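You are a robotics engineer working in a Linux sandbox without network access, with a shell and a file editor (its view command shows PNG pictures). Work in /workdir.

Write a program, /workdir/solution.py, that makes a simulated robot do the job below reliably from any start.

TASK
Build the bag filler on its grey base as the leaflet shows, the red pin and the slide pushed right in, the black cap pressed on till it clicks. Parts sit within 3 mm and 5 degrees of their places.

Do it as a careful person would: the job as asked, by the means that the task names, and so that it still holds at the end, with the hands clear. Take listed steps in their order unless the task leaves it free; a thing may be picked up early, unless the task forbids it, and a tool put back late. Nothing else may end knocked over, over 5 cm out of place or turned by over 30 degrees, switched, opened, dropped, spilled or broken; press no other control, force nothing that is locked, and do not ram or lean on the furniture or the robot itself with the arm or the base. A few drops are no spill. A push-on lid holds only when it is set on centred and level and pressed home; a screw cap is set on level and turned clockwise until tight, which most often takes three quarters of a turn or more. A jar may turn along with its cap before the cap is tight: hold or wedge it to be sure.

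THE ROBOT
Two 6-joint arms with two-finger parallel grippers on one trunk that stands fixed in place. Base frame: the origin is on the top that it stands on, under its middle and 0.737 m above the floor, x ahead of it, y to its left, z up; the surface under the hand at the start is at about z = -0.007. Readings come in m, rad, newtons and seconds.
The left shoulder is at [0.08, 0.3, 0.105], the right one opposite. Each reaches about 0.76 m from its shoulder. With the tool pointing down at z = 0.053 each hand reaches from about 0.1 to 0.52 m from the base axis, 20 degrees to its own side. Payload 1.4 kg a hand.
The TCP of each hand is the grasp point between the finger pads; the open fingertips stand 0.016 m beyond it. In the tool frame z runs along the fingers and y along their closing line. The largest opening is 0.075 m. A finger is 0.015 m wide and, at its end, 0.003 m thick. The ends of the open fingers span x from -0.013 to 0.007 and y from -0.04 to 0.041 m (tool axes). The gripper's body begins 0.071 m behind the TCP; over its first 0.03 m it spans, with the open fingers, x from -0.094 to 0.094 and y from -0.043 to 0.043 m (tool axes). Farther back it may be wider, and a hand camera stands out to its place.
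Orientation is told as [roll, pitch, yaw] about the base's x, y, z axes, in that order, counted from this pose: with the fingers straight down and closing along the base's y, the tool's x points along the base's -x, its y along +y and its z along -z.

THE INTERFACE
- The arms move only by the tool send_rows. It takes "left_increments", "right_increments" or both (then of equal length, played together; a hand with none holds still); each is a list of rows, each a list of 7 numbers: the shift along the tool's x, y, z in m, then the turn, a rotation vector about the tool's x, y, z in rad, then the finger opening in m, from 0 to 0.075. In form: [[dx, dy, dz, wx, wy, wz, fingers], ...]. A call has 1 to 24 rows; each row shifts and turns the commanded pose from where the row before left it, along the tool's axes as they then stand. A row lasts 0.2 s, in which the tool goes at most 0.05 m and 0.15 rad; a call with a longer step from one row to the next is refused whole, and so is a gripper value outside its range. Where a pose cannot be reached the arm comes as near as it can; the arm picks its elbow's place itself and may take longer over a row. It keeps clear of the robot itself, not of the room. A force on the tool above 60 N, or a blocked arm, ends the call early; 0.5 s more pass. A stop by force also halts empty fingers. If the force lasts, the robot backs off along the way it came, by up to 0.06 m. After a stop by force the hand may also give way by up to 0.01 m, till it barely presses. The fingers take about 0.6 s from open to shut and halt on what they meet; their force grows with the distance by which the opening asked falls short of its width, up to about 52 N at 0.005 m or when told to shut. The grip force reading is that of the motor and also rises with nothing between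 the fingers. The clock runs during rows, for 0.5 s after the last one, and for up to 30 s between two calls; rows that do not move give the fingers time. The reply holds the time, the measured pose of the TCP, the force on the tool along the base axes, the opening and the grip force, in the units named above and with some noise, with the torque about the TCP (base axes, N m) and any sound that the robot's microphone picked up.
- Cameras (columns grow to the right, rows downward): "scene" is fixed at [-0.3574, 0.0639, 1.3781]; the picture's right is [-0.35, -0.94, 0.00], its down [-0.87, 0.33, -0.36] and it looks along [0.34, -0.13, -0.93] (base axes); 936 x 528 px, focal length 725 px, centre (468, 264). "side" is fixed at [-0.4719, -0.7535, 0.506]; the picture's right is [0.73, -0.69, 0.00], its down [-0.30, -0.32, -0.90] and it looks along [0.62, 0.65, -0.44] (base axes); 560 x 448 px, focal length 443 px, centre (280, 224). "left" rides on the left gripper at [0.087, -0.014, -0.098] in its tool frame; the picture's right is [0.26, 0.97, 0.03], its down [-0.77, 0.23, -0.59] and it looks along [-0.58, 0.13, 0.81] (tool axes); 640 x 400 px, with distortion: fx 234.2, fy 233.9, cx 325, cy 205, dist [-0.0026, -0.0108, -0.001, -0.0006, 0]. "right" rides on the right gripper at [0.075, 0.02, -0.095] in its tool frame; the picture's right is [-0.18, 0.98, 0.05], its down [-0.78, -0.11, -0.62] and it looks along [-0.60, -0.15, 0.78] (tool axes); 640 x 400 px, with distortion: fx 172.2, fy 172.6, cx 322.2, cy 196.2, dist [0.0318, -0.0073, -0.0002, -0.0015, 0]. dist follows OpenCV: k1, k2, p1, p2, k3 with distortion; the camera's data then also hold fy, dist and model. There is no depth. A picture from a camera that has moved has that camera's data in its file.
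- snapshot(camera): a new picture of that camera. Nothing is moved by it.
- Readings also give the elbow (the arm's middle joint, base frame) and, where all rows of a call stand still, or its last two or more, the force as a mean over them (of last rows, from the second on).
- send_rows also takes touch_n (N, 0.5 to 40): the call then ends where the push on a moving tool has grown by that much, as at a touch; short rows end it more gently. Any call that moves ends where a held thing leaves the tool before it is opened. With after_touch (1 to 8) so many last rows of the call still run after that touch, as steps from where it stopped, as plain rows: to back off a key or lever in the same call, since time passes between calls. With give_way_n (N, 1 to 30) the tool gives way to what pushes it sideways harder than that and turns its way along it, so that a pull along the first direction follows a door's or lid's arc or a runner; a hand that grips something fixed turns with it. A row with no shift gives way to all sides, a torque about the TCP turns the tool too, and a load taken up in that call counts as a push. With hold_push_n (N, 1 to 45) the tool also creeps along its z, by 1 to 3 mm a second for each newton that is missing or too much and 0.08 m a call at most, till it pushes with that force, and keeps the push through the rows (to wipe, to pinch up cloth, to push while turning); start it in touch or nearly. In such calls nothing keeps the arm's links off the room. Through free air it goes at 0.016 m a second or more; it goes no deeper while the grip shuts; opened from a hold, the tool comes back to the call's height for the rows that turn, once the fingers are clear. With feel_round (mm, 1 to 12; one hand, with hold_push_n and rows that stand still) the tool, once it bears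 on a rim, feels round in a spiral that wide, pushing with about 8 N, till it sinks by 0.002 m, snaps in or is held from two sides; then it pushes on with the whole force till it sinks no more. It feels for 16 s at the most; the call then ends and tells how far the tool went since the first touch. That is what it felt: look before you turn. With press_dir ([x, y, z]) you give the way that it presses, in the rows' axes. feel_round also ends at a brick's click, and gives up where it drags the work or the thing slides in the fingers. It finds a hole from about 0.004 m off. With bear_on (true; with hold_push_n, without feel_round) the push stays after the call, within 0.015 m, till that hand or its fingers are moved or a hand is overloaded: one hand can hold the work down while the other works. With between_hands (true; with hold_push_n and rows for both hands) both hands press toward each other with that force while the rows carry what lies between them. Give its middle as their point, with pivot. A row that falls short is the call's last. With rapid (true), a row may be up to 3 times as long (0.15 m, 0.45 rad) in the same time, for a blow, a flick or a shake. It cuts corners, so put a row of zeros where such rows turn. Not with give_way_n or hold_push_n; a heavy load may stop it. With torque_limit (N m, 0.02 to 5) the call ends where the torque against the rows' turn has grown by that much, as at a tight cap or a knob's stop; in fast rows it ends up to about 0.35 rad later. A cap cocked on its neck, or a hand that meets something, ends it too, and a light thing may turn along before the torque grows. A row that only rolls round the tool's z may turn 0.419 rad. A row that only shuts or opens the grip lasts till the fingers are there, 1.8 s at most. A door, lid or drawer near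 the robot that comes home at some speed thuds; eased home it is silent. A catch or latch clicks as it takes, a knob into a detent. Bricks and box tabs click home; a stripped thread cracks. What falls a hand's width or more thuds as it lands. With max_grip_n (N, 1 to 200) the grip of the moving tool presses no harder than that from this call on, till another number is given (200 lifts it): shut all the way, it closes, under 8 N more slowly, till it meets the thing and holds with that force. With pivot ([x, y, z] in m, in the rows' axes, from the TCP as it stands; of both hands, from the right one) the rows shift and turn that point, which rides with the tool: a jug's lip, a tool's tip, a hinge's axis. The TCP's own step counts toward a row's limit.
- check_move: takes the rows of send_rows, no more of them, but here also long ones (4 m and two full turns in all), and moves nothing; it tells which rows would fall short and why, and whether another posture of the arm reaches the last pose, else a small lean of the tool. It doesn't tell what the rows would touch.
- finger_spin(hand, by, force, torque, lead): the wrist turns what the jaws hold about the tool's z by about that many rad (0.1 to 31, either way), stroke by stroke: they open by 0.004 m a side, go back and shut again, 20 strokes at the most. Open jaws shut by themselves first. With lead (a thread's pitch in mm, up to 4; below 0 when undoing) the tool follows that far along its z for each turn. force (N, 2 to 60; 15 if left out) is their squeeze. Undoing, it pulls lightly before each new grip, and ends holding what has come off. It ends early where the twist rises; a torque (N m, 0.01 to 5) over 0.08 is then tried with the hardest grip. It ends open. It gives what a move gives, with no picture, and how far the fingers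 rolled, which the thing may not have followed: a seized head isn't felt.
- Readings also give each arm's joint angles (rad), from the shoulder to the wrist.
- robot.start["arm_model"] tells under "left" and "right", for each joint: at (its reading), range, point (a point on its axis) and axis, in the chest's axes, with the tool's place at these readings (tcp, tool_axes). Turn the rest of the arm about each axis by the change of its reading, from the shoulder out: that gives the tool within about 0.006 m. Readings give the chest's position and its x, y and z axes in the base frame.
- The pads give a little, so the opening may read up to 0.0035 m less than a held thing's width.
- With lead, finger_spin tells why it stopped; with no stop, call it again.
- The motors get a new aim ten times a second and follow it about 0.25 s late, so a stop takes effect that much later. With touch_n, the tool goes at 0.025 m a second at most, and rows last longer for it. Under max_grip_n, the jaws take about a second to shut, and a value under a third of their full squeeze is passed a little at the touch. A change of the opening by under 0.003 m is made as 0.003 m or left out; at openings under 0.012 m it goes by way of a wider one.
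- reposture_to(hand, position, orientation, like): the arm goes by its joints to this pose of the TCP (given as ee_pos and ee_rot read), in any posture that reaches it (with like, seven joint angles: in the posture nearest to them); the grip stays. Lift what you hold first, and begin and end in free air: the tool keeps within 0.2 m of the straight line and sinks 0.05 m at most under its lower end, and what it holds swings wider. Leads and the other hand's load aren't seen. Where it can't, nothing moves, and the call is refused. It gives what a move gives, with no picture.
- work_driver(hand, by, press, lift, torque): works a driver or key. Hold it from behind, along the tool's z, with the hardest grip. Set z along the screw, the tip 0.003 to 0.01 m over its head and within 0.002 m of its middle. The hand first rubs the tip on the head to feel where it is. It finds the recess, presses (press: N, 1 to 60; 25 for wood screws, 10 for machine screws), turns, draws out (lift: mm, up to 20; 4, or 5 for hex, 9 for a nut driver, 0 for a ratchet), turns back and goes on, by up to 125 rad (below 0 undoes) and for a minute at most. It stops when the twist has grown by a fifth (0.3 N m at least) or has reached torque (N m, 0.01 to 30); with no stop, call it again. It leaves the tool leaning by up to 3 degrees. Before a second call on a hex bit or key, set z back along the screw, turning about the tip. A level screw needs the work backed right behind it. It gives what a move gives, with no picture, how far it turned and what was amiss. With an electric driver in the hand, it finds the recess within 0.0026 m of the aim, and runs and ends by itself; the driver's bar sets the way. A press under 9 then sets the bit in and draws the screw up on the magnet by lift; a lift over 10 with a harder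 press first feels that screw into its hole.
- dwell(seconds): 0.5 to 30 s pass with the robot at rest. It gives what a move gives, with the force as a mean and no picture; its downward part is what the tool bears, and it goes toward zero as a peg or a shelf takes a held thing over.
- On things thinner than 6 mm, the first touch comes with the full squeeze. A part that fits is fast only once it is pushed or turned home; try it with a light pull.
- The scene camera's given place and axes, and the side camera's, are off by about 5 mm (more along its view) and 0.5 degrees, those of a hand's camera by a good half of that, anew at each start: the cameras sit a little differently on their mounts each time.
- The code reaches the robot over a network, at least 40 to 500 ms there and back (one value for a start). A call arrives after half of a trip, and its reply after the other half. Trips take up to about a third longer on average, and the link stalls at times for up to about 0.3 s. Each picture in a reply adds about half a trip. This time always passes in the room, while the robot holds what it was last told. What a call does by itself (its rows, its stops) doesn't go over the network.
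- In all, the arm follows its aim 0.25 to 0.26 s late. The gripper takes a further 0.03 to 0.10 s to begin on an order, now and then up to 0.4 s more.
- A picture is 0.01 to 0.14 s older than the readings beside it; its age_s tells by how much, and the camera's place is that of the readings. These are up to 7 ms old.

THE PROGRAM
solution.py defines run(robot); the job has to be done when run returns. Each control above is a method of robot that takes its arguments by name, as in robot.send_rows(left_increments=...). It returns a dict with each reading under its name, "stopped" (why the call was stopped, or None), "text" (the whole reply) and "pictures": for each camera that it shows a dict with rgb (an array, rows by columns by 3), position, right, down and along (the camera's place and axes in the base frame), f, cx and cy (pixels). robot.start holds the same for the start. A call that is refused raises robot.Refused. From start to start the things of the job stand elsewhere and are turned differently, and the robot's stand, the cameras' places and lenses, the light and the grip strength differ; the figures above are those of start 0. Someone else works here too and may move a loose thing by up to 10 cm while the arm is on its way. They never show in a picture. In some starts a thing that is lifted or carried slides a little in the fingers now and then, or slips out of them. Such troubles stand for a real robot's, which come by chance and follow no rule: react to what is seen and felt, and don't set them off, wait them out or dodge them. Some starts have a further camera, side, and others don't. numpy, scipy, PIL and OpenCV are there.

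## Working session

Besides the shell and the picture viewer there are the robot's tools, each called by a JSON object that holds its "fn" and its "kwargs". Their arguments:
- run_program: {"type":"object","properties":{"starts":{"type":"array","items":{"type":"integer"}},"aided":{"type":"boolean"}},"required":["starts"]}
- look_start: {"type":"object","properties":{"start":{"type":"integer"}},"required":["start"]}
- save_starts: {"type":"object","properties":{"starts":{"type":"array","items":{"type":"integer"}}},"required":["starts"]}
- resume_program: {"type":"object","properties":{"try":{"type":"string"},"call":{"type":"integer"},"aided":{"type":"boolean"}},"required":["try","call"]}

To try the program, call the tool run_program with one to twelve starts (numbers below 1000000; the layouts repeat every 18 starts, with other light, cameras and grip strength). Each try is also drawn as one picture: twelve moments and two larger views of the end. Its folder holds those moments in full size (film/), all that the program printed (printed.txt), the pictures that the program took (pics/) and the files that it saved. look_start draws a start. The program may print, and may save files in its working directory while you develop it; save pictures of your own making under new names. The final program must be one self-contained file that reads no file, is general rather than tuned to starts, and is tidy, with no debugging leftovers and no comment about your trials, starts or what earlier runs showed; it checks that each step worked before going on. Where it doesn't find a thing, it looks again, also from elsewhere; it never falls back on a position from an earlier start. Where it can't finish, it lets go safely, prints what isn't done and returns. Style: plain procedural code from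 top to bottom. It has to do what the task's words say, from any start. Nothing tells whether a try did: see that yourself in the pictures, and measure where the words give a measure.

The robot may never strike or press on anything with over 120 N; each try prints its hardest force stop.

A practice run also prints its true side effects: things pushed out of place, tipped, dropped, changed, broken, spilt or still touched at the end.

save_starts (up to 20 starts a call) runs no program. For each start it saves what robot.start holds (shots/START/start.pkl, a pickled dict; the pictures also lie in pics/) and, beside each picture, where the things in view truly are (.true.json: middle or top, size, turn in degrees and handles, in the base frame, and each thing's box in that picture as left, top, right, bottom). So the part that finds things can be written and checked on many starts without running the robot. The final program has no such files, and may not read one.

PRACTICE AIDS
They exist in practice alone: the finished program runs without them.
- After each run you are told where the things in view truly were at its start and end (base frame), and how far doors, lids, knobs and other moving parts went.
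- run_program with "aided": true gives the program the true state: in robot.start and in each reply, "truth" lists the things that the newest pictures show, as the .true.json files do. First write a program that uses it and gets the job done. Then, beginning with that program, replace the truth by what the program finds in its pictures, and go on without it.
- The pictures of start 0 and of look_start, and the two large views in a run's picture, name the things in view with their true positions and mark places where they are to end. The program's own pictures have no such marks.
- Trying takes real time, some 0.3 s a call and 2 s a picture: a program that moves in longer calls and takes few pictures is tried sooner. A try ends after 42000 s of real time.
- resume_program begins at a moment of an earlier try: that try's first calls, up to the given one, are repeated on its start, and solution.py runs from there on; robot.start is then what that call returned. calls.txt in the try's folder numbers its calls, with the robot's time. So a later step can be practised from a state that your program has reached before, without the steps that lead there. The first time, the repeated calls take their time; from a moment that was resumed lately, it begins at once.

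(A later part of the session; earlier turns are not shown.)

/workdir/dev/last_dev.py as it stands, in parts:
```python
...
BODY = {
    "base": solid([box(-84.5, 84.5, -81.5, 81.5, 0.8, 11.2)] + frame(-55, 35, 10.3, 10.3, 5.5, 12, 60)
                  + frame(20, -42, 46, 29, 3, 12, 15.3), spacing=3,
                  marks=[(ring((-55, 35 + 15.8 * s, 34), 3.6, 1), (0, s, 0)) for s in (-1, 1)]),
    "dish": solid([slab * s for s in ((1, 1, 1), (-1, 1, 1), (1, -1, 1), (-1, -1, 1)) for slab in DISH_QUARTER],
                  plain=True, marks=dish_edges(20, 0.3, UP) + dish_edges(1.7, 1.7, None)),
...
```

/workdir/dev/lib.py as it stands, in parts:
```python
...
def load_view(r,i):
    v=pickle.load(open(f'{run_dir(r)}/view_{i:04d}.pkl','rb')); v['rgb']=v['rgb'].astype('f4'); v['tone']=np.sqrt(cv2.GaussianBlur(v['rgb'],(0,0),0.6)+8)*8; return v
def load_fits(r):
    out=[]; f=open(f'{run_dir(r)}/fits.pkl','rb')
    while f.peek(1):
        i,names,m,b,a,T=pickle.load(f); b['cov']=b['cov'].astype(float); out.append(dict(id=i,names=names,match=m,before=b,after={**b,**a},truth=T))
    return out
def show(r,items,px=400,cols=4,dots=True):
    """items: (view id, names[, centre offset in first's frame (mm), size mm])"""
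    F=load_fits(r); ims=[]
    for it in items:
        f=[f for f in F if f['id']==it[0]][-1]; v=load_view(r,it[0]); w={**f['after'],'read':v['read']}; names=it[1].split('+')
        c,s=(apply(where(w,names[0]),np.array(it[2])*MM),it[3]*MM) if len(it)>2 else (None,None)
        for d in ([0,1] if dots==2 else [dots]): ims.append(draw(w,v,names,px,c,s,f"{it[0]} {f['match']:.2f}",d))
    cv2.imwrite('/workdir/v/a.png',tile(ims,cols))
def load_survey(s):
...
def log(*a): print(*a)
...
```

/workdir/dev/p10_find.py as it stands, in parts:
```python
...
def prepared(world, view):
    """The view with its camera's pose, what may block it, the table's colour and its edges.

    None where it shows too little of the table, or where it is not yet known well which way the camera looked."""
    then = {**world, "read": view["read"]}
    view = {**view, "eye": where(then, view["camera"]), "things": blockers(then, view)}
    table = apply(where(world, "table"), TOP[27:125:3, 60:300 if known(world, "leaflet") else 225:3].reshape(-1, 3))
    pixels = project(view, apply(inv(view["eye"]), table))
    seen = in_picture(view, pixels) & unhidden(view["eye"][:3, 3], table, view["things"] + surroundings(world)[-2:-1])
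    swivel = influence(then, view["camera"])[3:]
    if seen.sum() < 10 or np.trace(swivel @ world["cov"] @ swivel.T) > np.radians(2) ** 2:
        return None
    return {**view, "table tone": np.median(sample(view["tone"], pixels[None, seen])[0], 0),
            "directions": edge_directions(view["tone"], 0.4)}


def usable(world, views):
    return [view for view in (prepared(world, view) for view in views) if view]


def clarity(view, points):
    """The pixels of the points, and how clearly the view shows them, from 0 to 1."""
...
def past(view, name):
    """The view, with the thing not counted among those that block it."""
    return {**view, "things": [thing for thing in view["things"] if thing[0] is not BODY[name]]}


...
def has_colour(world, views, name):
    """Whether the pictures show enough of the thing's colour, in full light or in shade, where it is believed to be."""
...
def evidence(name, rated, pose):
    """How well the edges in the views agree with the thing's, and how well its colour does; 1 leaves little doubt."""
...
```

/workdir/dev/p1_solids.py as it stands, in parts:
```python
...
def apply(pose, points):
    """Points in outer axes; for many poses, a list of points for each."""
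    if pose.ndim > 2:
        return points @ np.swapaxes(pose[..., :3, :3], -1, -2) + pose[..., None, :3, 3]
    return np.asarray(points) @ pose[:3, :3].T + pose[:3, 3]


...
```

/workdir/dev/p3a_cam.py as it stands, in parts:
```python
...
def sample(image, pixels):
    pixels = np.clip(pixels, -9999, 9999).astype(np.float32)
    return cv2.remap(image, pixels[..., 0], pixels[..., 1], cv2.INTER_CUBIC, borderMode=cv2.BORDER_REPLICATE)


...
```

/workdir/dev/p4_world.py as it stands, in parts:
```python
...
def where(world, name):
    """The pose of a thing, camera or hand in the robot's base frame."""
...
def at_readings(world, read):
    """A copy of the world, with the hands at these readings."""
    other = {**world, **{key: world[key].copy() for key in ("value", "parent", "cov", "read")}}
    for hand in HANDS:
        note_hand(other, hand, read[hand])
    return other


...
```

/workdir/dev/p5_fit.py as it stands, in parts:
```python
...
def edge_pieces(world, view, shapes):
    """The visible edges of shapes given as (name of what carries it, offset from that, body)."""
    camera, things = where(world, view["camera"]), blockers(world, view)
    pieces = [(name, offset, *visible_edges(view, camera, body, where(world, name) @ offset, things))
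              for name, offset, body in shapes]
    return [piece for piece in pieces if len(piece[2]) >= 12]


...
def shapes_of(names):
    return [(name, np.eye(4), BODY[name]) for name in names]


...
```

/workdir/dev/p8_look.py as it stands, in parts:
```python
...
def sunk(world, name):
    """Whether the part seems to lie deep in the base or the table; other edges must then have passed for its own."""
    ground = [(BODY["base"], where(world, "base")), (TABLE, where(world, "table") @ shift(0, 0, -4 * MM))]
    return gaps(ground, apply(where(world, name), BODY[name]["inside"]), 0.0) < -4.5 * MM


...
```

{"fn": "run_program", "kwargs": {"starts": [224,225,226,227,228,229,230,231,232], "aided": true}}

```text
start 224: the program ran to its end; ended at 968 s after 468 calls; force stops 0; side effects: none; picture: runs/043_start224/film.png
truly, at the start (base frame, m): filler base middle [0.274, -0.122, 0.02], turned -107.0 degrees; spill dish middle [0.423, -0.228, 0.0], turned -105.0 degrees; filler column middle [0.45, -0.041, 0.074], turned 58.0 degrees; red locking pin middle [0.318, 0.24, 0.014], turned -110.0 degrees; filler head middle [0.35, 0.144, 0.03], turned -120.0 degrees; bag spout middle [0.083, -0.097, 0.017], turned 107.0 degrees; portion slide middle [0.123, -0.485, 0.011], turned -126.0 degrees; slide cover middle [0.192, -0.343, 0.001], turned -151.0 degrees; cracker hopper middle [0.336, -0.52, 0.032], turned 55.0 degrees; hopper lid middle [0.378, -0.378, 0.004], turned 156.0 degrees; column cap middle [0.149, 0.153, -0.003], turned -60.0 degrees; filler parts board middle [0.388, 0.141, 0.005], turned -110.0 degrees; filler leaflet middle [0.601, -0.193, 0.123], turned -98.0 degrees; insulating bar middle [0.208, -0.6, -0.004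], turned -9.0 degrees; black arm grip middle [0.415, -0.687, -0.001], turned -53.0 degrees; jaw cover middle [0.171, -0.664, -0.004], turned 0.0 degrees
truly, at the end (base frame, m): filler base middle [0.311, -0.162, 0.02], turned -107.0 degrees; spill dish middle [0.265, -0.17, 0.012], turned -106.0 degrees; filler column middle [0.36, -0.12, 0.086], turned 73.0 degrees; red locking pin middle [0.355, -0.118, 0.024], turned -108.0 degrees; filler head middle [0.319, -0.156, 0.119], turned -107.0 degrees; bag spout middle [0.265, -0.17, 0.087], turned 43.0 degrees; portion slide middle [0.344, -0.195, 0.14], turned -106.0 degrees; slide cover middle [0.337, -0.193, 0.152], turned 74.0 degrees; cracker hopper middle [0.336, -0.194, 0.189], turned 112.0 degrees; hopper lid middle [0.335, -0.196, 0.238], turned -175.0 degrees; column cap middle [0.359, -0.121, 0.169], turned -92.0 degrees
the bag filler is built

start 225: the program ran to its end; ended at 1145 s after 540 calls; force stops 0; side effects: none; picture: runs/043_start225/film.png
truly, at the start (base frame, m): filler base middle [0.245, 0.31, 0.023], turned -91.0 degrees; spill dish middle [0.191, 0.123, 0.003], turned -74.0 degrees; filler column middle [0.312, 0.617, 0.085], turned -105.0 degrees; red locking pin middle [0.166, 0.627, 0.017], turned -95.0 degrees; filler head middle [0.289, 0.447, 0.033], turned 72.0 degrees; bag spout middle [0.075, 0.124, 0.02], turned 120.0 degrees; portion slide middle [0.174, 0.016, 0.014], turned -90.0 degrees; slide cover middle [0.381, 0.373, 0.004], turned -179.0 degrees; cracker hopper middle [0.405, -0.044, 0.035], turned -154.0 degrees; hopper lid middle [0.372, 0.16, 0.007], turned 68.0 degrees; column cap middle [0.068, 0.511, 0.0], turned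 -91.0 degrees; black arm grip middle [0.402, -0.205, 0.001], turned -91.0 degrees; filler leaflet middle [0.537, 0.387, 0.125], turned -88.0 degrees; heating element middle [0.387, -0.423, 0.015], turned -98.0 degrees; element board middle [0.387, -0.423, 0.005], turned -98.0 degrees; brass terminal nut middle [0.268, -0.265, -0.001], turned -134.0 degrees
truly, at the end (base frame, m): filler base middle [0.245, 0.31, 0.023], turned -91.0 degrees; spill dish middle [0.203, 0.29, 0.015], turned 90.0 degrees; filler column middle [0.28, 0.365, 0.089], turned -91.0 degrees; red locking pin middle [0.274, 0.365, 0.026], turned -94.0 degrees; filler head middle [0.252, 0.318, 0.121], turned -91.0 degrees; bag spout middle [0.203, 0.291, 0.09], turned 179.0 degrees; portion slide middle [0.286, 0.288, 0.142], turned -91.0 degrees; slide cover middle [0.279, 0.289, 0.154], turned 89.0 degrees; cracker hopper middle [0.278, 0.288, 0.191], turned -124.0 degrees; hopper lid middle [0.279, 0.288, 0.24], turned 68.0 degrees; column cap middle [0.28, 0.364, 0.172], turned 165.0 degrees
the bag filler is built

start 226: the program ran to its end; ended at 1025 s after 514 calls; force stops 0; side effects: none; picture: runs/043_start226/film.png
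truly, at the start (base frame, m): filler base middle [0.32, 0.288, 0.026], turned -96.0 degrees; spill dish middle [0.456, 0.297, 0.006], turned -88.0 degrees; filler column middle [0.49, 0.605, 0.088], turned 106.0 degrees; red locking pin middle [0.287, 0.628, 0.02], turned -106.0 degrees; filler head middle [0.386, 0.476, 0.036], turned 71.0 degrees; bag spout middle [0.133, 0.199, 0.023], turned 104.0 degrees; portion slide middle [0.134, 0.062, 0.017], turned 9.0 degrees; slide cover middle [0.327, 0.028, 0.007], turned 51.0 degrees; cracker hopper middle [0.43, -0.094, 0.038], turned -71.0 degrees; hopper lid middle [0.443, 0.06, 0.01], turned -174.0 degrees; column cap middle [0.136, 0.474, 0.003], turned 160.0 degrees; black arm grip middle [0.502, -0.252, 0.004], turned -65.0 degrees; brass terminal nut middle [0.265, -0.303, 0.002], turned -104.0 degrees; heating element middle [0.375, -0.442, 0.018], turned -99.0 degrees; jaw cover middle [0.267, -0.254, 0.001], turned -1.0 degrees; element board middle [0.375, -0.442, 0.008], turned -99.0 degrees
truly, at the end (base frame, m): filler base middle [0.32, 0.286, 0.026], turned -97.0 degrees; spill dish middle [0.276, 0.272, 0.018], turned -96.0 degrees; filler column middle [0.362, 0.336, 0.092], turned 83.0 degrees; red locking pin middle [0.356, 0.338, 0.029], turned -100.0 degrees; filler head middle [0.329, 0.294, 0.124], turned -97.0 degrees; bag spout middle [0.276, 0.271, 0.093], turned 127.0 degrees; portion slide middle [0.359, 0.26, 0.145], turned -97.0 degrees; slide cover middle [0.352, 0.261, 0.157], turned 83.0 degrees; cracker hopper middle [0.352, 0.26, 0.194], turned -29.0 degrees; hopper lid middle [0.353, 0.259, 0.243], turned -152.0 degrees; column cap middle [0.362, 0.335, 0.175], turned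 65.0 degrees
the bag filler is built

start 227: the program ran to its end; ended at 1202 s after 578 calls; force stops 0; side effects: none; picture: runs/043_start227/film.png
truly, at the start (base frame, m): filler base middle [0.291, -0.073, 0.022], turned 86.0 degrees; spill dish middle [0.445, -0.011, 0.002], turned -96.0 degrees; filler column middle [0.129, 0.099, 0.006], turned 152.0 degrees; filler head middle [0.479, 0.421, 0.021], turned -108.0 degrees; bag spout middle [0.433, -0.311, 0.019], turned -109.0 degrees; portion slide middle [0.258, -0.374, 0.013], turned -98.0 degrees; slide cover middle [0.155, -0.203, 0.003], turned -107.0 degrees; cracker hopper middle [0.575, -0.302, 0.034], turned -92.0 degrees; hopper lid middle [0.44, -0.194, 0.006], turned -75.0 degrees; column cap middle [0.069, 0.166, -0.001], turned -155.0 degrees; filler parts board middle [0.335, 0.218, 0.007], turned -90.0 degrees; insulating bar middle [0.329, -0.51, -0.002], turned 2.0 degrees; black arm grip middle [0.539, -0.552, 0.001], turned -126.0 degrees; jaw cover middle [0.351, -0.592, -0.003], turned 13.0 degrees; filler leaflet middle [0.615, 0.023, 0.125], turned -90.0 degrees; brass terminal nut middle [0.21, -0.622, -0.001], turned -47.0 degrees
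truly, at the end (base frame, m): filler base middle [0.291, -0.073, 0.022], turned 86.0 degrees; spill dish middle [0.333, -0.055, 0.014], turned -95.0 degrees; filler column middle [0.252, -0.124, 0.088], turned 86.0 degrees; red locking pin middle [0.257, -0.125, 0.026], turned 74.0 degrees; filler head middle [0.283, -0.08, 0.121], turned 86.0 degrees; bag spout middle [0.333, -0.056, 0.089], turned -95.0 degrees; portion slide middle [0.251, -0.048, 0.141], turned 86.0 degrees; slide cover middle [0.258, -0.048, 0.153], turned -94.0 degrees; cracker hopper middle [0.258, -0.046, 0.19], turned -40.0 degrees; hopper lid middle [0.258, -0.045, 0.239], turned -34.0 degrees; column cap middle [0.252, -0.123, 0.171], turned -167.0 degrees
the bag filler is built

start 228: the program ran to its end; ended at 1219 s after 538 calls; force stops 0; side effects: none; picture: runs/043_start228/film.png
truly, at the start (base frame, m): filler base middle [0.31, 0.108, 0.024], turned -83.0 degrees; spill dish middle [0.126, -0.007, 0.004], turned -95.0 degrees; filler column middle [0.436, 0.44, 0.086], turned 95.0 degrees; red locking pin middle [0.268, 0.435, 0.018], turned -91.0 degrees; filler head middle [0.325, 0.379, 0.034], turned -108.0 degrees; bag spout middle [0.321, -0.107, 0.021], turned 75.0 degrees; portion slide middle [0.14, -0.167, 0.015], turned -126.0 degrees; slide cover middle [0.456, 0.108, 0.005], turned 2.0 degrees; cracker hopper middle [0.529, -0.219, 0.036], turned 81.0 degrees; hopper lid middle [0.452, -0.089, 0.008], turned -100.0 degrees; column cap middle [0.176, 0.187, 0.001], turned 59.0 degrees; filler parts board middle [0.366, 0.364, 0.009], turned -91.0 degrees; insulating bar middle [0.297, -0.36, 0.0], turned -5.0 degrees; black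 arm grip middle [0.435, -0.467, 0.002], turned -36.0 degrees; jaw cover middle [0.255, -0.43, -0.001], turned -15.0 degrees; brass terminal nut middle [0.302, -0.501, 0.0], turned -116.0 degrees
truly, at the end (base frame, m): filler base middle [0.31, 0.108, 0.024], turned -84.0 degrees; spill dish middle [0.271, 0.083, 0.016], turned 96.0 degrees; filler column middle [0.339, 0.166, 0.09], turned 96.0 degrees; red locking pin middle [0.333, 0.165, 0.028], turned -87.0 degrees; filler head middle [0.316, 0.116, 0.123], turned -84.0 degrees; bag spout middle [0.271, 0.083, 0.091], turned 128.0 degrees; portion slide middle [0.354, 0.091, 0.143], turned -84.0 degrees; slide cover middle [0.347, 0.091, 0.155], turned -84.0 degrees; cracker hopper middle [0.348, 0.089, 0.192], turned 117.0 degrees; hopper lid middle [0.348, 0.088, 0.241], turned -123.0 degrees; column cap middle [0.339, 0.165, 0.173], turned 141.0 degrees
the bag filler is built

start 229: the program ran to its end; ended at 1163 s after 509 calls; force stops 0; side effects: none; picture: runs/043_start229/film.png
truly, at the start (base frame, m): filler base middle [0.335, 0.063, 0.027], turned -99.0 degrees; spill dish middle [0.175, 0.0, 0.007], turned -167.0 degrees; filler column middle [0.521, 0.19, 0.089], turned 78.0 degrees; red locking pin middle [0.316, 0.369, 0.021], turned -96.0 degrees; filler head middle [0.459, 0.498, 0.026], turned -159.0 degrees; bag spout middle [0.111, 0.087, 0.024], turned 155.0 degrees; portion slide middle [0.228, -0.16, 0.018], turned -170.0 degrees; slide cover middle [0.47, 0.022, 0.008], turned 65.0 degrees; cracker hopper middle [0.387, -0.236, 0.039], turned 92.0 degrees; hopper lid middle [0.373, -0.097, 0.011], turned -100.0 degrees; column cap middle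 [0.196, 0.222, 0.004], turned -77.0 degrees; filler parts board middle [0.407, 0.289, 0.012], turned -96.0 degrees; insulating bar middle [0.277, -0.377, 0.003], turned -6.0 degrees; black arm grip middle [0.436, -0.506, 0.006], turned -115.0 degrees; jaw cover middle [0.252, -0.456, 0.003], turned -9.0 degrees; brass terminal nut middle [0.136, -0.486, 0.004], turned -90.0 degrees
truly, at the end (base frame, m): filler base middle [0.335, 0.063, 0.027], turned -99.0 degrees; spill dish middle [0.29, 0.05, 0.019], turned 81.0 degrees; filler column middle [0.378, 0.111, 0.093], turned 81.0 degrees; red locking pin middle [0.372, 0.113, 0.031], turned -103.0 degrees; filler head middle [0.342, 0.07, 0.126], turned -99.0 degrees; bag spout middle [0.29, 0.049, 0.094], turned -34.0 degrees; portion slide middle [0.371, 0.035, 0.146], turned -100.0 degrees; slide cover middle [0.366, 0.036, 0.158], turned -99.0 degrees; cracker hopper middle [0.365, 0.036, 0.195], turned 125.0 degrees; hopper lid middle [0.365, 0.036, 0.244], turned -79.0 degrees; column cap middle [0.377, 0.11, 0.176], turned -101.0 degrees
the bag filler is built

start 230: the program ran to its end; ended at 932 s after 471 calls; force stops 0; side effects: none; picture: runs/043_start230/film.png
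truly, at the start (base frame, m): filler base middle [0.319, 0.174, 0.024], turned -99.0 degrees; spill dish middle [0.232, -0.017, 0.004], turned -124.0 degrees; filler column middle [0.457, 0.6, 0.078], turned 94.0 degrees; red locking pin middle [0.278, 0.478, 0.018], turned -94.0 degrees; filler head middle [0.435, 0.421, 0.034], turned 46.0 degrees; bag spout middle [0.151, 0.05, 0.021], turned 90.0 degrees; portion slide middle [0.159, -0.189, 0.015], turned 82.0 degrees; slide cover middle [0.465, 0.177, 0.005], turned -98.0 degrees; cracker hopper middle [0.415, -0.219, 0.036], turned -62.0 degrees; hopper lid middle [0.366, -0.077, 0.008], turned -100.0 degrees; column cap middle [0.171, 0.423, 0.001], turned -8.0 degrees; insulating bar middle [0.256, -0.329, 0.0], turned -8.0 degrees; black arm grip middle [0.455, -0.434, 0.003], turned -112.0 degrees; brass terminal nut middle [0.265, -0.473, 0.001], turned -73.0 degrees; jaw cover middle [0.21, -0.413, 0.0], turned 17.0 degrees; filler parts board middle [0.372, 0.401, 0.009], turned -94.0 degrees
truly, at the end (base frame, m): filler base middle [0.319, 0.174, 0.024], turned -100.0 degrees; spill dish middle [0.274, 0.161, 0.016], turned -99.0 degrees; filler column middle [0.363, 0.221, 0.09], turned 80.0 degrees; red locking pin middle [0.358, 0.223, 0.028], turned -103.0 degrees; filler head middle [0.327, 0.18, 0.123], turned -100.0 degrees; bag spout middle [0.275, 0.16, 0.091], turned 156.0 degrees; portion slide middle [0.356, 0.145, 0.144], turned -100.0 degrees; slide cover middle [0.35, 0.147, 0.156], turned -99.0 degrees; cracker hopper middle [0.35, 0.147, 0.193], turned -24.0 degrees; hopper lid middle [0.35, 0.146, 0.242], turned -64.0 degrees; column cap middle [0.363, 0.22, 0.173], turned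 147.0 degrees
the bag filler is built

start 231: the program ran to its end; ended at 400 s after 176 calls; force stops 0; side effects: none; picture: runs/043_start231/film.png
truly, at the start (base frame, m): filler base middle [0.304, 0.033, 0.025], turned -173.0 degrees; spill dish middle [0.46, 0.066, 0.005], turned -84.0 degrees; filler column middle [0.558, 0.34, 0.079], turned -141.0 degrees; red locking pin middle [0.165, 0.334, 0.019], turned -74.0 degrees; filler head middle [0.271, 0.296, 0.035], turned -88.0 degrees; bag spout middle [0.34, -0.089, 0.022], turned 28.0 degrees; portion slide middle [0.332, -0.286, 0.016], turned -173.0 degrees; slide cover middle [0.157, -0.129, 0.006], turned -168.0 degrees; cracker hopper middle [0.585, -0.199, 0.037], turned -168.0 degrees; hopper lid middle [0.467, -0.097, 0.009], turned -77.0 degrees; column cap middle [0.089, 0.14, 0.002], turned -2.0 degrees; insulating bar middle [0.373, -0.394, 0.001], turned 41.0 degrees; filler parts board middle [0.279, 0.293, 0.01], turned -74.0 degrees; black arm grip middle [0.556, -0.372, 0.004], turned -40.0 degrees; jaw cover middle [0.411, -0.479, 0.0], turned 12.0 degrees; brass terminal nut middle [0.453, -0.547, 0.002], turned -119.0 degrees
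truly, at the end (base frame, m): filler base middle [0.304, 0.033, 0.025], turned -173.0 degrees; spill dish middle [0.279, 0.072, 0.017], turned 7.0 degrees; filler column middle [0.363, 0.005, 0.091], turned -172.0 degrees; red locking pin middle [0.165, 0.334, 0.019], turned -74.0 degrees; filler head middle [0.142, 0.027, 0.024], turned -180.0 degrees; bag spout middle [0.34, -0.089, 0.022], turned 28.0 degrees; portion slide middle [0.332, -0.286, 0.016], turned -173.0 degrees; slide cover middle [0.157, -0.129, 0.006], turned -168.0 degrees; cracker hopper middle [0.585, -0.199, 0.037], turned -168.0 degrees; hopper lid middle [0.467, -0.097, 0.009], turned -77.0 degrees; column cap middle [0.089, 0.14, 0.002], turned -2.0 degrees
not in place: pin, head, cap, spout, slide, cover, hopper, lid

start 232: the program ran to its end; ended at 1212 s after 578 calls; force stops 0; side effects: none; picture: runs/043_start232/film.png
truly, at the start (base frame, m): filler base middle [0.328, 0.112, 0.026], turned -100.0 degrees; spill dish middle [0.161, 0.004, 0.006], turned 35.0 degrees; filler column middle [0.384, 0.537, 0.08], turned -139.0 degrees; red locking pin middle [0.316, 0.431, 0.02], turned -94.0 degrees; filler head middle [0.393, 0.345, 0.036], turned -100.0 degrees; bag spout middle [0.28, -0.079, 0.023], turned 8.0 degrees; portion slide middle [0.283, -0.199, 0.017], turned 3.0 degrees; slide cover middle [0.471, 0.05, 0.007], turned -38.0 degrees; cracker hopper middle [0.499, -0.245, 0.038], turned -24.0 degrees; hopper lid middle [0.439, -0.105, 0.01], turned -87.0 degrees; column cap middle [0.17, 0.247, 0.003], turned -33.0 degrees; filler parts board middle [0.41, 0.354, 0.011], turned -94.0 degrees; black arm grip middle [0.429, -0.39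, 0.005], turned -112.0 degrees; insulating bar middle [0.279, -0.32, 0.002], turned -36.0 degrees; jaw cover middle [0.286, -0.422, 0.002], turned -15.0 degrees; brass terminal nut middle [0.301, -0.516, 0.003], turned -58.0 degrees
truly, at the end (base frame, m): filler base middle [0.328, 0.112, 0.026], turned -100.0 degrees; spill dish middle [0.283, 0.1, 0.018], turned 80.0 degrees; filler column middle [0.371, 0.16, 0.092], turned -100.0 degrees; red locking pin middle [0.365, 0.161, 0.03], turned -96.0 degrees; filler head middle [0.336, 0.119, 0.125], turned -100.0 degrees; bag spout middle [0.283, 0.099, 0.093], turned 58.0 degrees; portion slide middle [0.364, 0.084, 0.145], turned -100.0 degrees; slide cover middle [0.358, 0.086, 0.157], turned -100.0 degrees; cracker hopper middle [0.357, 0.086, 0.194], turned 10.0 degrees; hopper lid middle [0.356, 0.084, 0.243], turned -112.0 degrees; column cap middle [0.371, 0.159, 0.175], turned -43.0 degrees
the column has slipped out of the fingers
the bag filler is built
```

```bash
cd /workdir/dev; export OMP_NUM_THREADS=1 OPENBLAS_NUM_THREADS=1; python3 judge.py '043*' | cut -c1-130; python3 moves.py '043*' | cut -c1-260; awk -F'[][]' '$2>=108' ../runs/043_start231/log.txt | grep -v "base+" | cut -c1-130
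```

```text
043_start224 468 calls OK dis1.2 col0.8 pin0.6 hea0.6 cap2.4 spo1.6 sli1.2 cov1.1 hop1.9 lid2.3
043_start225 540 calls OK dis0.9 col1.2 pin1.7 hea1.8 cap2.2 spo1.6 sli0.5 cov0.8 hop1.9 lid1.2
043_start226 514 calls OK dis0.9 col0.8 pin1.1 hea1.3 cap2.2 spo1.3 sli1.4 cov1.6 hop1.6 lid1.6
043_start227 578 calls OK dis1.7 col1.5 pin1.2 hea0.3 cap2.2 spo1.8 sli1.2 cov1.9 hop2.5 lid1.2
043_start228 538 calls OK dis1.1 col0.5 pin1.2 hea1.0 cap2.2 spo1.3 sli0.9 cov1.5 hop2.7 lid1.2
043_start229 509 calls OK dis0.6 col1.0 pin1.0 hea1.1 cap2.4 spo1.0 sli1.4 cov1.7 hop1.4 lid0.7
043_start230 471 calls OK dis0.8 col1.2 pin0.5 hea0.4 cap2.2 spo1.4 sli0.5 cov0.6 hop1.0 lid1.2
043_start231 176 calls BAD dis0.5 col0.4 pin[156, -345, -10, 0, 0] head[170, -21, -100, -7, 15] cap[256, -167, -170, 0, 0]
043_start232 578 calls OK dis0.6 col1.1 pin1.8 hea0.8 cap2.2 spo0.4 sli1.5 cov1.4 hop1.4 lid2.3
043_start224 27-29(survey) base [37,-40,0,0]
043_start225 147-152(pin) head [0,0,49,0]; 152-154(pin) head [18,-429,30,-102]; 154-156(pin) head [-26,25,-71,1]; 156-165(pin) head [11,-13,-20,-2]
043_start226 
043_start227 
043_start228 
043_start229 
043_start230 
043_start231 130-136(pin) head [-2,0,47,1]; 136-138(pin) head [-131,-275,8,-92]; 138-140(pin) head [-4,7,-30,0]; 140-147(pin) head [8,-1,-36,-1]
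043_start232 
[111]  clings? [37.2 29.0] 78.72578496594444
[113]  see l112,r113 column 79/84 74/78 70/76 moved [-1.3 -0.7 0.3 0.0 0.5 -1.0] err [-0.1 1.7 0.4] yaw -0.7 tilt 0.2/0
[113] let go True [0.2 -0.1 0.3 0.0 -0.2 -0.2] 0.15036844267268118
[113] let go True [0.2 -0.1 0.3 0.0 -0.2 -0.2] 0.15036844267268118
[113] == checkpoint pin 463s
[115]  find pin 0.00 0s [138.9 328.1 -5005.1]
[116]  find pin 0.00 0s [138.9 328.1 -5005.1]
[120]  find pin 0.90 0s [138.9 328.1 19.4]
[122]  see r122 board 75 76 moved [-0.1 0.0 -0.0 -0.0 -0.0 -0.0] err [-0.0 0.8 -0.4] yaw -0.6 tilt 0.4/0
[122]  see r122 pin 73 70 moved [-0.8 0.2 -0.0 -0.2 0.7 0.5] err [-1.1 2.0 -0.1] yaw -0.1 tilt 90.8/90
[122] head left cost 4.9 spots 1 [-13.6 46.5 58.7] [-0.0 0.3 -1.0] [-1.0 -0.0 0.0]
[128]  see l128 head 76 78 moved [0.1 0.0 -0.0 -0.1 0.1 -0.0] err [0.4 2.0 -0.5] yaw 0.5 tilt 0.2/0
[130]  see l130 head 74 75 moved [-0.0 -0.0 -0.0 -0.1 0.0 -0.0] err [0.4 2.1 -0.5] yaw 0.5 tilt 0.3/0
[136]  see l136 head 79 78 78 29 moved [0.1 0.1 0.1 -0.0 0.2 -0.1] err [1.4 2.5 1.0] yaw -0.5 tilt 0.7/0
[136] set down
[138]  see l138 head 73 73 73 30 moved [0.1 1.6 -1.2 1.8 0.1 0.1] err [-2.7 0.5 0.8] yaw -0.3 tilt 7.1/7
[140]  see l140 head 74 74 75 28 moved [-0.0 0.1 -0.1 0.2 0.0 -0.0] err [-2.1 0.7 0.9] yaw -0.5 tilt 13.7/14
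[147]  clings? [17.9 20.5] 73.17697714603143
[150]  see l150 head 78 78 moved [-1.3 1.2 -0.8 0.7 0.3 -0.1] err [-2.2 1.8 -0.4] yaw -0.3 tilt 14.7/15
[152]  find pin 0.00 0s [138.2 328.6 -5005.1]
[155]  find pin 0.90 0s [139.0 328.4 19.3]
[156]  find pin 0.90 0s [139.0 328.4 19.3]
[157]  find pin 0.90 0s [139.0 328.4 19.3]
[159]  see r159 board 76 76 moved [-0.0 0.0 0.1 -0.1 -0.0 0.0] err [0.1 1.0 -0.3] yaw -0.6 tilt 0.3/0
[159]  see r159 pin 74 74 moved [-0.8 0.1 -0.2 -0.2 0.6 0.4] err [-0.8 2.1 -0.2] yaw -0.2 tilt 90.8/90
[160]  find pin 0.90 0s [139.0 328.5 19.3]
[161]  find pin 0.90 0s [139.0 328.5 19.3]
[162]  find pin 0.90 0s [139.0 328.5 19.3]
[163]  find pin 0.90 0s [139.0 328.5 19.3]
[164]  find pin 0.90 0s [139.0 328.5 19.3]
[165]  find pin 0.90 1s [139.0 328.5 19.3]
[166]  find pin 0.90 0s [139.0 328.5 19.3]
[167]  find pin 0.90 1s [139.0 328.5 19.3]
[168]  find pin 0.90 0s [139.0 328.5 19.3]
[170]  see r170 board 79 79 moved [0.1 0.0 0.0 -0.0 0.0 -0.0] err [0.2 1.0 -0.2] yaw -0.6 tilt 0.3/0
[170]  see r170 pin 73 72 moved [-1.3 0.2 0.4 0.3 -1.1 -0.4] err [-1.2 1.8 1.3] yaw -1.0 tilt 89.0/90
[171]  find pin 0.90 1s [139.0 328.5 19.3]
[171]  locate FAILED pin
[176] == checkpoint end 675s
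[176] end 675s 78 pics
```

```bash
cd /workdir/dev; export OMP_NUM_THREADS=1 OPENBLAS_NUM_THREADS=1; sed -n 45,95p p8_look.py; cat > t.py <<'E'
from lib import *
r='043_start231'; n='pin'
for f in load_fits(r):
    if f['names']==['pin']:
        v=load_view(r,f['id']); w=at_readings({**f['after'],'fallen':{}},v['read']); vs=usable(w,[v])
        if not vs: print(f['id'],'unusable'); continue
        view=vs[0]
        pixels, weights = clarity(past(view, n), apply(where(w, n), BODY[n]["inside"][:200]))
        logs = 2 * np.log(np.maximum(sample(view["tone"], pixels[None])[0], 1) / view["table tone"])
        print(f['id'],'colour',has_colour(w,[v],n),weights.mean(),'sunk',sunk(w,n),'ev',np.array(evidence(n,[(1,view)],where(w,n))),len(edge_pieces(w,v,shapes_of([n]))[0][2]),np.median(np.c_[logs.max(1),logs[:,0]-logs[:,1],logs[:,2]-logs[:,1]],0))
show(r,[(122,'pin+board',(0,0,25),140),(159,'pin+board',(0,0,25),140)],px=320,dots=2)
a=cv2.imread('/workdir/v/a.png'); cv2.imwrite('/workdir/v/a.png',np.vstack([a,np.hstack([load_view(r,i)['rgb'].astype('u1')[...,::-1] for i in (122,159)])]))
E
python3 t.py
```

```text
def see_work(world, view):
    """Finds what is built so far, which may have been shifted. Tells whether the picture shows it."""
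    return recognise(world, [view], world["built"], [unsure(world, "base", spread(far, far, 0, 0, 0, 3)) for far in (6, 32)])


def viewpoint(world, hand, points, sides, far, avoid):
    """Joint angles from which the camera sees the points well, from about so far off toward one of the sides.

    Gives their cost too, which is inf where there are none."""
    dice, target, count = world["dice"], points.mean(0), 6000
    joints = dice.uniform([0, 0, 0, 0.1, -1.3, -1.7], [0, 0, 0, 1.9, 1.3, 1.7], (count, 6))
    joints[:, 0] = np.arctan2(*(target - shoulder(hand))[1::-1])
    axes, mount = tool_pose(root(world, hand), joints)[:, :3, :3], world["value"][hand + " camera"]
    rays = axes @ mount[:3, :3] @ unit(np.array([0, -0.3, 1]))
    spans = far * np.exp(dice.uniform(-0.15, 1.0, count))
    joints = joints_for(root(world, hand), pose_of(axes, target - rays * spans[:, None] - axes @ mount[:3, 3]))
    costs = (8 * (1 - (-rays @ unit(np.array(sides, float)).T).max(1)) + 3 * np.abs(np.log(spans / far))
             + 0.12 * np.abs(joints - true_joints(world, hand)).sum(1))
    order = np.flatnonzero(reachable(world, hand, joints, 0.08))
    order, best = order[np.argsort(costs[order])], []
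    things, carried = surroundings(world) + other_arm(world, hand), hand_balls(world, hand, 0.075)
    while len(order) and len(best) < 30:
        some, order = order[:200], order[200:]
        free = np.minimum(room(world, hand, joints[some], carried, things + avoid), headroom(world, hand, joints[some], carried))
        best += list(some[free > 0.025][:40])
    for i in best:
        tool = tool_pose(root(world, hand), joints[i])
        eye = (tool @ mount)[:3, 3]
        costs[i] += 5 * (1 - unhidden(eye, points + 0.02 * unit(eye - points), things + gripper(tool, 0.075)).mean())
    return min([(costs[i], joints[i]) for i in best], key=lambda pair: pair[0], default=(np.inf, None))


def outline_of(world, name):
    return apply(where(world, name), thinned(BODY[name]["skin"], BODY[name]["radius"] / 2))


def look_at(world, hands, points, sides, far, avoid=()):
    """A picture of the points by whichever of these hands is empty and can take it best, or None."""
    options = [(*viewpoint(world, hand, points, sides, far, list(avoid)), hand) for hand in hands if not held_by(world, hand)]
    for cost, joints, hand in sorted(options, key=lambda option: option[0]):
        if np.isfinite(cost) and travel(world, hand, joints, 0.075):
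            return see(world, hand)
    return None


122 colour True 0.7703503488275035 sunk False ev [0.73 1.  ] 46 [0.33 0.97 0.12]
159 colour True 0.7573892841278246 sunk False ev [0.36 1.  ] 41 [0.33 0.75 0.09]
170 colour True 0.8185966967604047 sunk False ev [0.43 1.  ] 52 [0.27 0.77 0.11]
```

View /workdir/v/a.png

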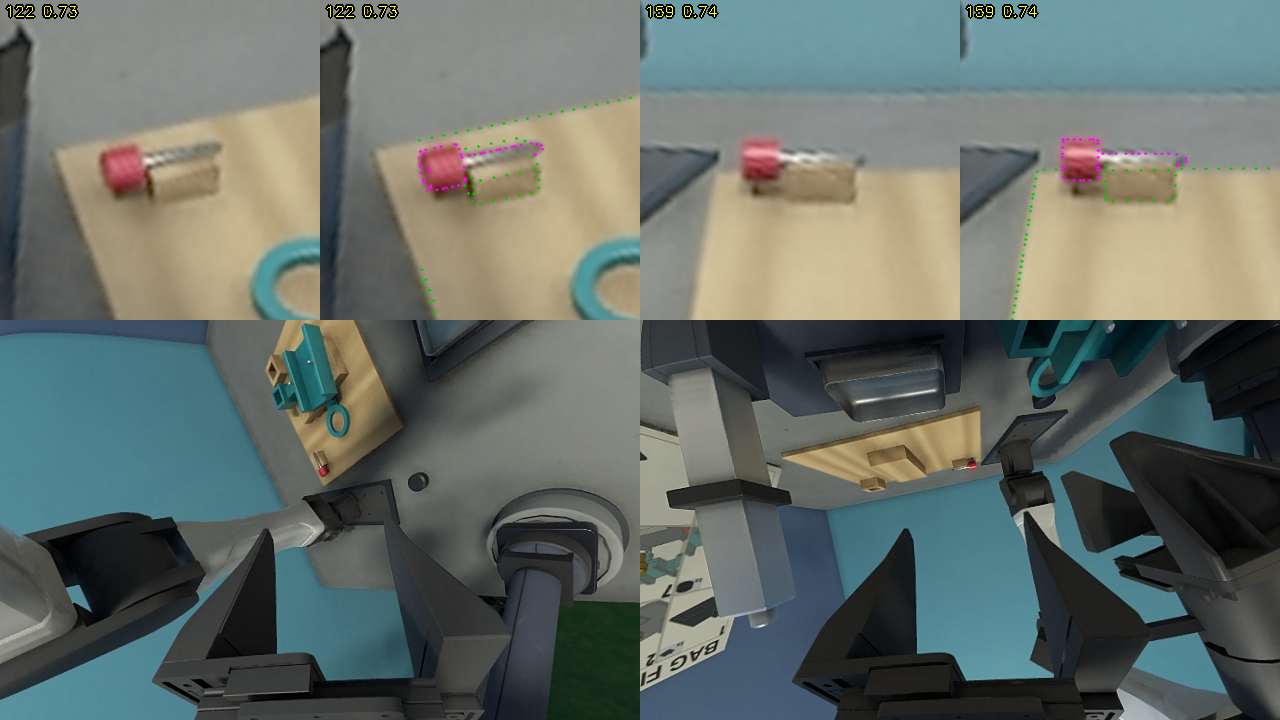

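```bash
cd /workdir/dev; cat order.txt; wc -l p*.py; cat p8_look.py
```

```text
p0_head p1_solids p2_parts p3_arm p3a_cam p4_world p5_fit p6_room p7_move p8_look p9_grips p10_find p10b_survey p11_steps p12_main
    13 p0_head.py
   265 p10_find.py
   134 p10b_survey.py
   382 p11_steps.py
    96 p12_main.py
   197 p1_solids.py
    82 p2_parts.py
    67 p3_arm.py
    49 p3a_cam.py
   188 p4_world.py
   151 p5_fit.py
   157 p6_room.py
   177 p7_move.py
    90 p8_look.py
   225 p9_grips.py
    13 path.py
  2286 total
# ---------------------------------------------------------------- looking

SHINY = ("dish", "cover")


def see(world, camera):
    view = {**view_of(world["robot"].snapshot(camera=camera)["pictures"][camera]), "camera": camera + " camera"}
    if camera in HANDS:
        note_hand(world, camera, view["pose"] @ inv(world["mount"][camera]))
    return {**view, "read": dict(world["read"])}


def unsure(world, name, slack, moved=np.zeros(3), about=None):
    """A copy of the world in which the thing has moved so far along its parent's axes, give or take the slack."""
    changed = at_readings(world, world["read"])
    changed["value"][name] = shift(moved) @ world["value"][name]
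    doubt(changed, name, slack, about)
    return changed


def sunk(world, name):
    """Whether the part seems to lie deep in the base or the table; other edges must then have passed for its own."""
    ground = [(BODY["base"], where(world, "base")), (TABLE, where(world, "table") @ shift(0, 0, -4 * MM))]
    return gaps(ground, apply(where(world, name), BODY[name]["inside"]), 0.0) < -4.5 * MM


def recognise(world, views, names, others=()):
    """Corrects the beliefs by the pictures if they show these things about where they should be. Tells whether.

    The others are worlds in which something has moved; one of them wins where it fits clearly better."""
    results, enough = [], 0.43 if names[0] in SHINY else 0.48
    for fitted in [world, *others]:
        matches = []
        for view in views:
            match, after = fit(at_readings(fitted, view["read"]), view, shapes_of(names))
            matches.append(max(match, 0.3))
            fitted = after if match >= enough - 0.07 else fitted
        seen = max(matches) >= enough and not (names[0] in SHINY and sunk(fitted, names[0]))
        results.append((seen, sum(matches) - 0.05 * bool(results), fitted))
    seen, _, fitted = max(results, key=lambda result: result[:2])
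    if seen:
        world.update(at_readings(fitted, world["read"]))
    return seen


def see_work(world, view):
    """Finds what is built so far, which may have been shifted. Tells whether the picture shows it."""
    return recognise(world, [view], world["built"], [unsure(world, "base", spread(far, far, 0, 0, 0, 3)) for far in (6, 32)])


def viewpoint(world, hand, points, sides, far, avoid):
    """Joint angles from which the camera sees the points well, from about so far off toward one of the sides.

    Gives their cost too, which is inf where there are none."""
    dice, target, count = world["dice"], points.mean(0), 6000
    joints = dice.uniform([0, 0, 0, 0.1, -1.3, -1.7], [0, 0, 0, 1.9, 1.3, 1.7], (count, 6))
    joints[:, 0] = np.arctan2(*(target - shoulder(hand))[1::-1])
    axes, mount = tool_pose(root(world, hand), joints)[:, :3, :3], world["value"][hand + " camera"]
    rays = axes @ mount[:3, :3] @ unit(np.array([0, -0.3, 1]))
    spans = far * np.exp(dice.uniform(-0.15, 1.0, count))
    joints = joints_for(root(world, hand), pose_of(axes, target - rays * spans[:, None] - axes @ mount[:3, 3]))
    costs = (8 * (1 - (-rays @ unit(np.array(sides, float)).T).max(1)) + 3 * np.abs(np.log(spans / far))
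             + 0.12 * np.abs(joints - true_joints(world, hand)).sum(1))
    order = np.flatnonzero(reachable(world, hand, joints, 0.08))
    order, best = order[np.argsort(costs[order])], []
    things, carried = surroundings(world) + other_arm(world, hand), hand_balls(world, hand, 0.075)
    while len(order) and len(best) < 30:
        some, order = order[:200], order[200:]
        free = np.minimum(room(world, hand, joints[some], carried, things + avoid), headroom(world, hand, joints[some], carried))
        best += list(some[free > 0.025][:40])
    for i in best:
        tool = tool_pose(root(world, hand), joints[i])
        eye = (tool @ mount)[:3, 3]
        costs[i] += 5 * (1 - unhidden(eye, points + 0.02 * unit(eye - points), things + gripper(tool, 0.075)).mean())
    return min([(costs[i], joints[i]) for i in best], key=lambda pair: pair[0], default=(np.inf, None))


def outline_of(world, name):
    return apply(where(world, name), thinned(BODY[name]["skin"], BODY[name]["radius"] / 2))


def look_at(world, hands, points, sides, far, avoid=()):
    """A picture of the points by whichever of these hands is empty and can take it best, or None."""
    options = [(*viewpoint(world, hand, points, sides, far, list(avoid)), hand) for hand in hands if not held_by(world, hand)]
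    for cost, joints, hand in sorted(options, key=lambda option: option[0]):
        if np.isfinite(cost) and travel(world, hand, joints, 0.075):
            return see(world, hand)
    return None
```

```bash
cd /workdir/dev; cat p10b_survey.py
```

```text
# ---------------------------------------------------------------- keeping track of where things are

OVERHEAD = [(0, 0, 1), (-1, 0, 1)]
SWINGS = [(0, 0), (-0.75, -0.65), (-1.5, -1.3)], [(0.7, 0.75), (1.35, 1.5)]


def look_over(world, name):
    """A close picture of the thing where it is believed to be, or None; and whether it shows the thing."""
    view = look_at(world, HANDS, outline_of(world, name), OVERHEAD[name == "column":], 0.17 + BODY[name]["radius"] / 2)
    names = world["built"] if name == "base" else [name]
    slack = spread(6, 6, 3, 8, 8, 5) if name in world["fallen"] else spread(6, 6, 1, 1, 1, 5)
    if view and name in PARTS and top_under(world, where(world, name)[None, :3, 3])[0] == TOPS["board"]:
        recognise(world, [view], ["board"], [unsure(world, "board", spread(8, 8, 0, 0, 0, 2))])
    if not view or not recognise(world, [view], names, [unsure(world, name, slack)]) or name in PARTS and sunk(world, name):
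        return view, False
    rated = [(1.0, clear) for clear in usable(world, [view])]
    return view, has_colour(world, [view], name) and (not rated or evidence(name, rated, where(world, name))[0] > 0.45)


def next_spot(world, name, views, last, looked):
    """Where to look for a lost thing: by turns where little is seen near its last place, and where it seems to be."""
    views = usable(world, views)
    if len(looked) % 2 and views:
        spots = likely_tiles(world, name, views, PATCHES[name][0][2] * MM, 0.04)
    else:
        spots = apply(where(world, "table"), TOP[::6, ::6].reshape(-1, 3) + 0.015 * UP)
        spots = spots[gaps(surroundings(world, ["board", "base"])[:-1], spots[:, None], 0.0) > 0.01]
        seen = np.minimum(sum(clarity(view, spots)[1] for view in views), 1)
        spots = spots[np.argsort(0.07 * len(looked) * seen + np.linalg.norm(spots - last, axis=1))]
    return next((spot for spot in spots if all(np.linalg.norm((spot - other)[:2]) > 0.07 for other in looked)), last)


def locate(world, name, views=()):
    """Makes sure by a close look of where the thing is, and searches for it if it is not there. Tells whether it is found."""
    views, looked, last = list(views), [], where(world, name)[:3, 3] * [1, 1, 0]
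    for _ in range(14):
        if known(world, name):
            view, there = look_over(world, name)
            if there:
                world["doubtful"].discard(name)
                return True
            forget(world, name)
        else:
            looked.append(next_spot(world, name, views, last, looked))
            view = look_at(world, HANDS, looked[-1] + 0.03 * about_z(6)[:, :3, 0], OVERHEAD, 0.26)
        views += [view] * bool(view) + [see(world, "scene")]
        if find(world, name, views) > 0.9:
            world["doubtful"].discard(name)
    return False


def look_round(world, swings):
    """Pictures from high over the table, with the arms swung in turn. The left one minds a wall not yet seen."""
    views = []
    for pair in swings:
        for hand, swing in zip(HANDS, pair):
            joints = LOOKOUT + np.eye(6)[0] * (min(swing, 0) if hand == "left" and not known(world, "leaflet") else swing)
            if room(world, hand, joints[None], carried_by(world, hand, 0.075), surroundings(world))[0] < 0.025:
                joints = LOOKOUT
            if travel(world, hand, joints):
                views.append(see(world, hand))
        views.append(see(world, "scene"))
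    return views


def survey(world):
    """Finds all things, and the arms' errors with them. Gives the names of the parts that are not found."""
    for hand in HANDS:
        fit_fingers(world, {**view_of(world["robot"].start["pictures"][hand]), "camera": hand + " camera"}, hand)
    views = [see(world, "scene")]
    for hand in HANDS:
        rise(world, hand)
    for swings, enough in zip(SWINGS, (0.9, 0.6)):
        fresh = look_round(world, swings)
        views += fresh
        for name in ("hopper", "spout", "head", "lid"):
            if not known(world, name) and find(world, name, views, 0.8, 2):
                world["doubtful"].discard(name)
        for view in fresh:
            if view["camera"] != "scene camera" and placed(world):
                recognise(world, [view], [name for name in BODY if known(world, name)])
        for name in ("board", "leaflet"):
            if not known(world, name):
                find(world, name, views, enough)
    for name in ("base", "hopper", "spout", "head", "lid", "slide", "cover", "dish", "column", "cap", "pin"):
        if not known(world, name) and find(world, name, views) > 0.85 and name != "column":
            world["doubtful"].discard(name)
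    doubtful = sorted(world["doubtful"], key=lambda name: -BODY[name]["corners"][:, 2].max())
    missing = [name for name in doubtful if not locate(world, name, views)]
    world.update(rightmost=min([pose[1, 3] for _, pose in placed(world)], default=0.0), wall=wall_offset(world))
    for hand in HANDS if known(world, "base") else ():
        park(world, OTHER[hand])
        for side in ((0, HANDS[hand], 1.5), (-1, 0, 0.8)):
            view = look_at(world, [hand], outline_of(world, "base"), [side], 0.24)
            if view and not see_work(world, view) and not locate(world, "base"):
                return missing + ["base"]
    return missing


def check_table(world):
    """Looks from afar whether the work and the loose parts still lie where they did, and finds those that don't."""
    views = usable(world, [see(world, "scene")])
    for name in ["base"] + loose_parts(world):
        pose = where(world, name)
        rated = best_views([past(view, name) for view in views], apply(pose, BODY[name]["middle"]), BODY[name]["radius"])
        if rated and rated[0][0] > 0.6 and evidence(name, rated, pose)[0] < 0.25:
            locate(world, name)


def find_hole(world):
    """Turns the column's frame so that its cross hole runs along y, as close looks show. Tells whether they do."""
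    near = np.stack(np.meshgrid([-1.5, 0, 1.5], 0, np.arange(-3, 3.1, 1.5)), -1).reshape(-1, 1, 3)
    darkness = np.full(2, np.nan)
    for rising in (0.6, 0.9, 0.4, 0.7):
        pose = where(world, "column")
        headings = np.pi / 4 + np.arange(4) * np.pi / 2 if np.isnan(darkness).sum() != 1 else np.pi * (np.isnan(darkness[0]) / 2 + np.arange(2))
        sides = (pose @ turn(2, headings))[:, :3, 0] + 0.7 * rising * UP
        view = look_at(world, HANDS, apply(pose, [(0, 0, 0.022), (0, 0, 0.04)]), sides, 0.15)
        if not view or not recognise(world, [view], ["column"]):
            continue
        camera = where(world, view["camera"])
        for i, face in enumerate(where(world, "column") @ about_z(4)):
            mouth = apply(face, [(0, 0.012, 0.022)])
            if unit(camera[:3, 3] - mouth) @ face[:3, 1] > 0.35 and unhidden(camera[:3, 3], mouth, blockers(world, view)):
                inner, outer = (np.log(sample(view["tone"], project(view, apply(inv(camera) @ face, points * MM))).mean(2))
                                for points in (ring((0, 10, 22), radius, 1)[0] + near for radius in (1.7, 6)))
                darkness[i % 2] = np.fmax(darkness[i % 2], (np.quantile(outer, 0.25, axis=1) - inner.mean(1)).max())
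        across = np.diff(np.nan_to_num(darkness, nan=0.05))[0]
        if abs(across) > 0.07:
            world["value"]["column"] = world["value"]["column"] @ turn(2, np.pi / 2 * (across > 0))
            return True
    return False
```

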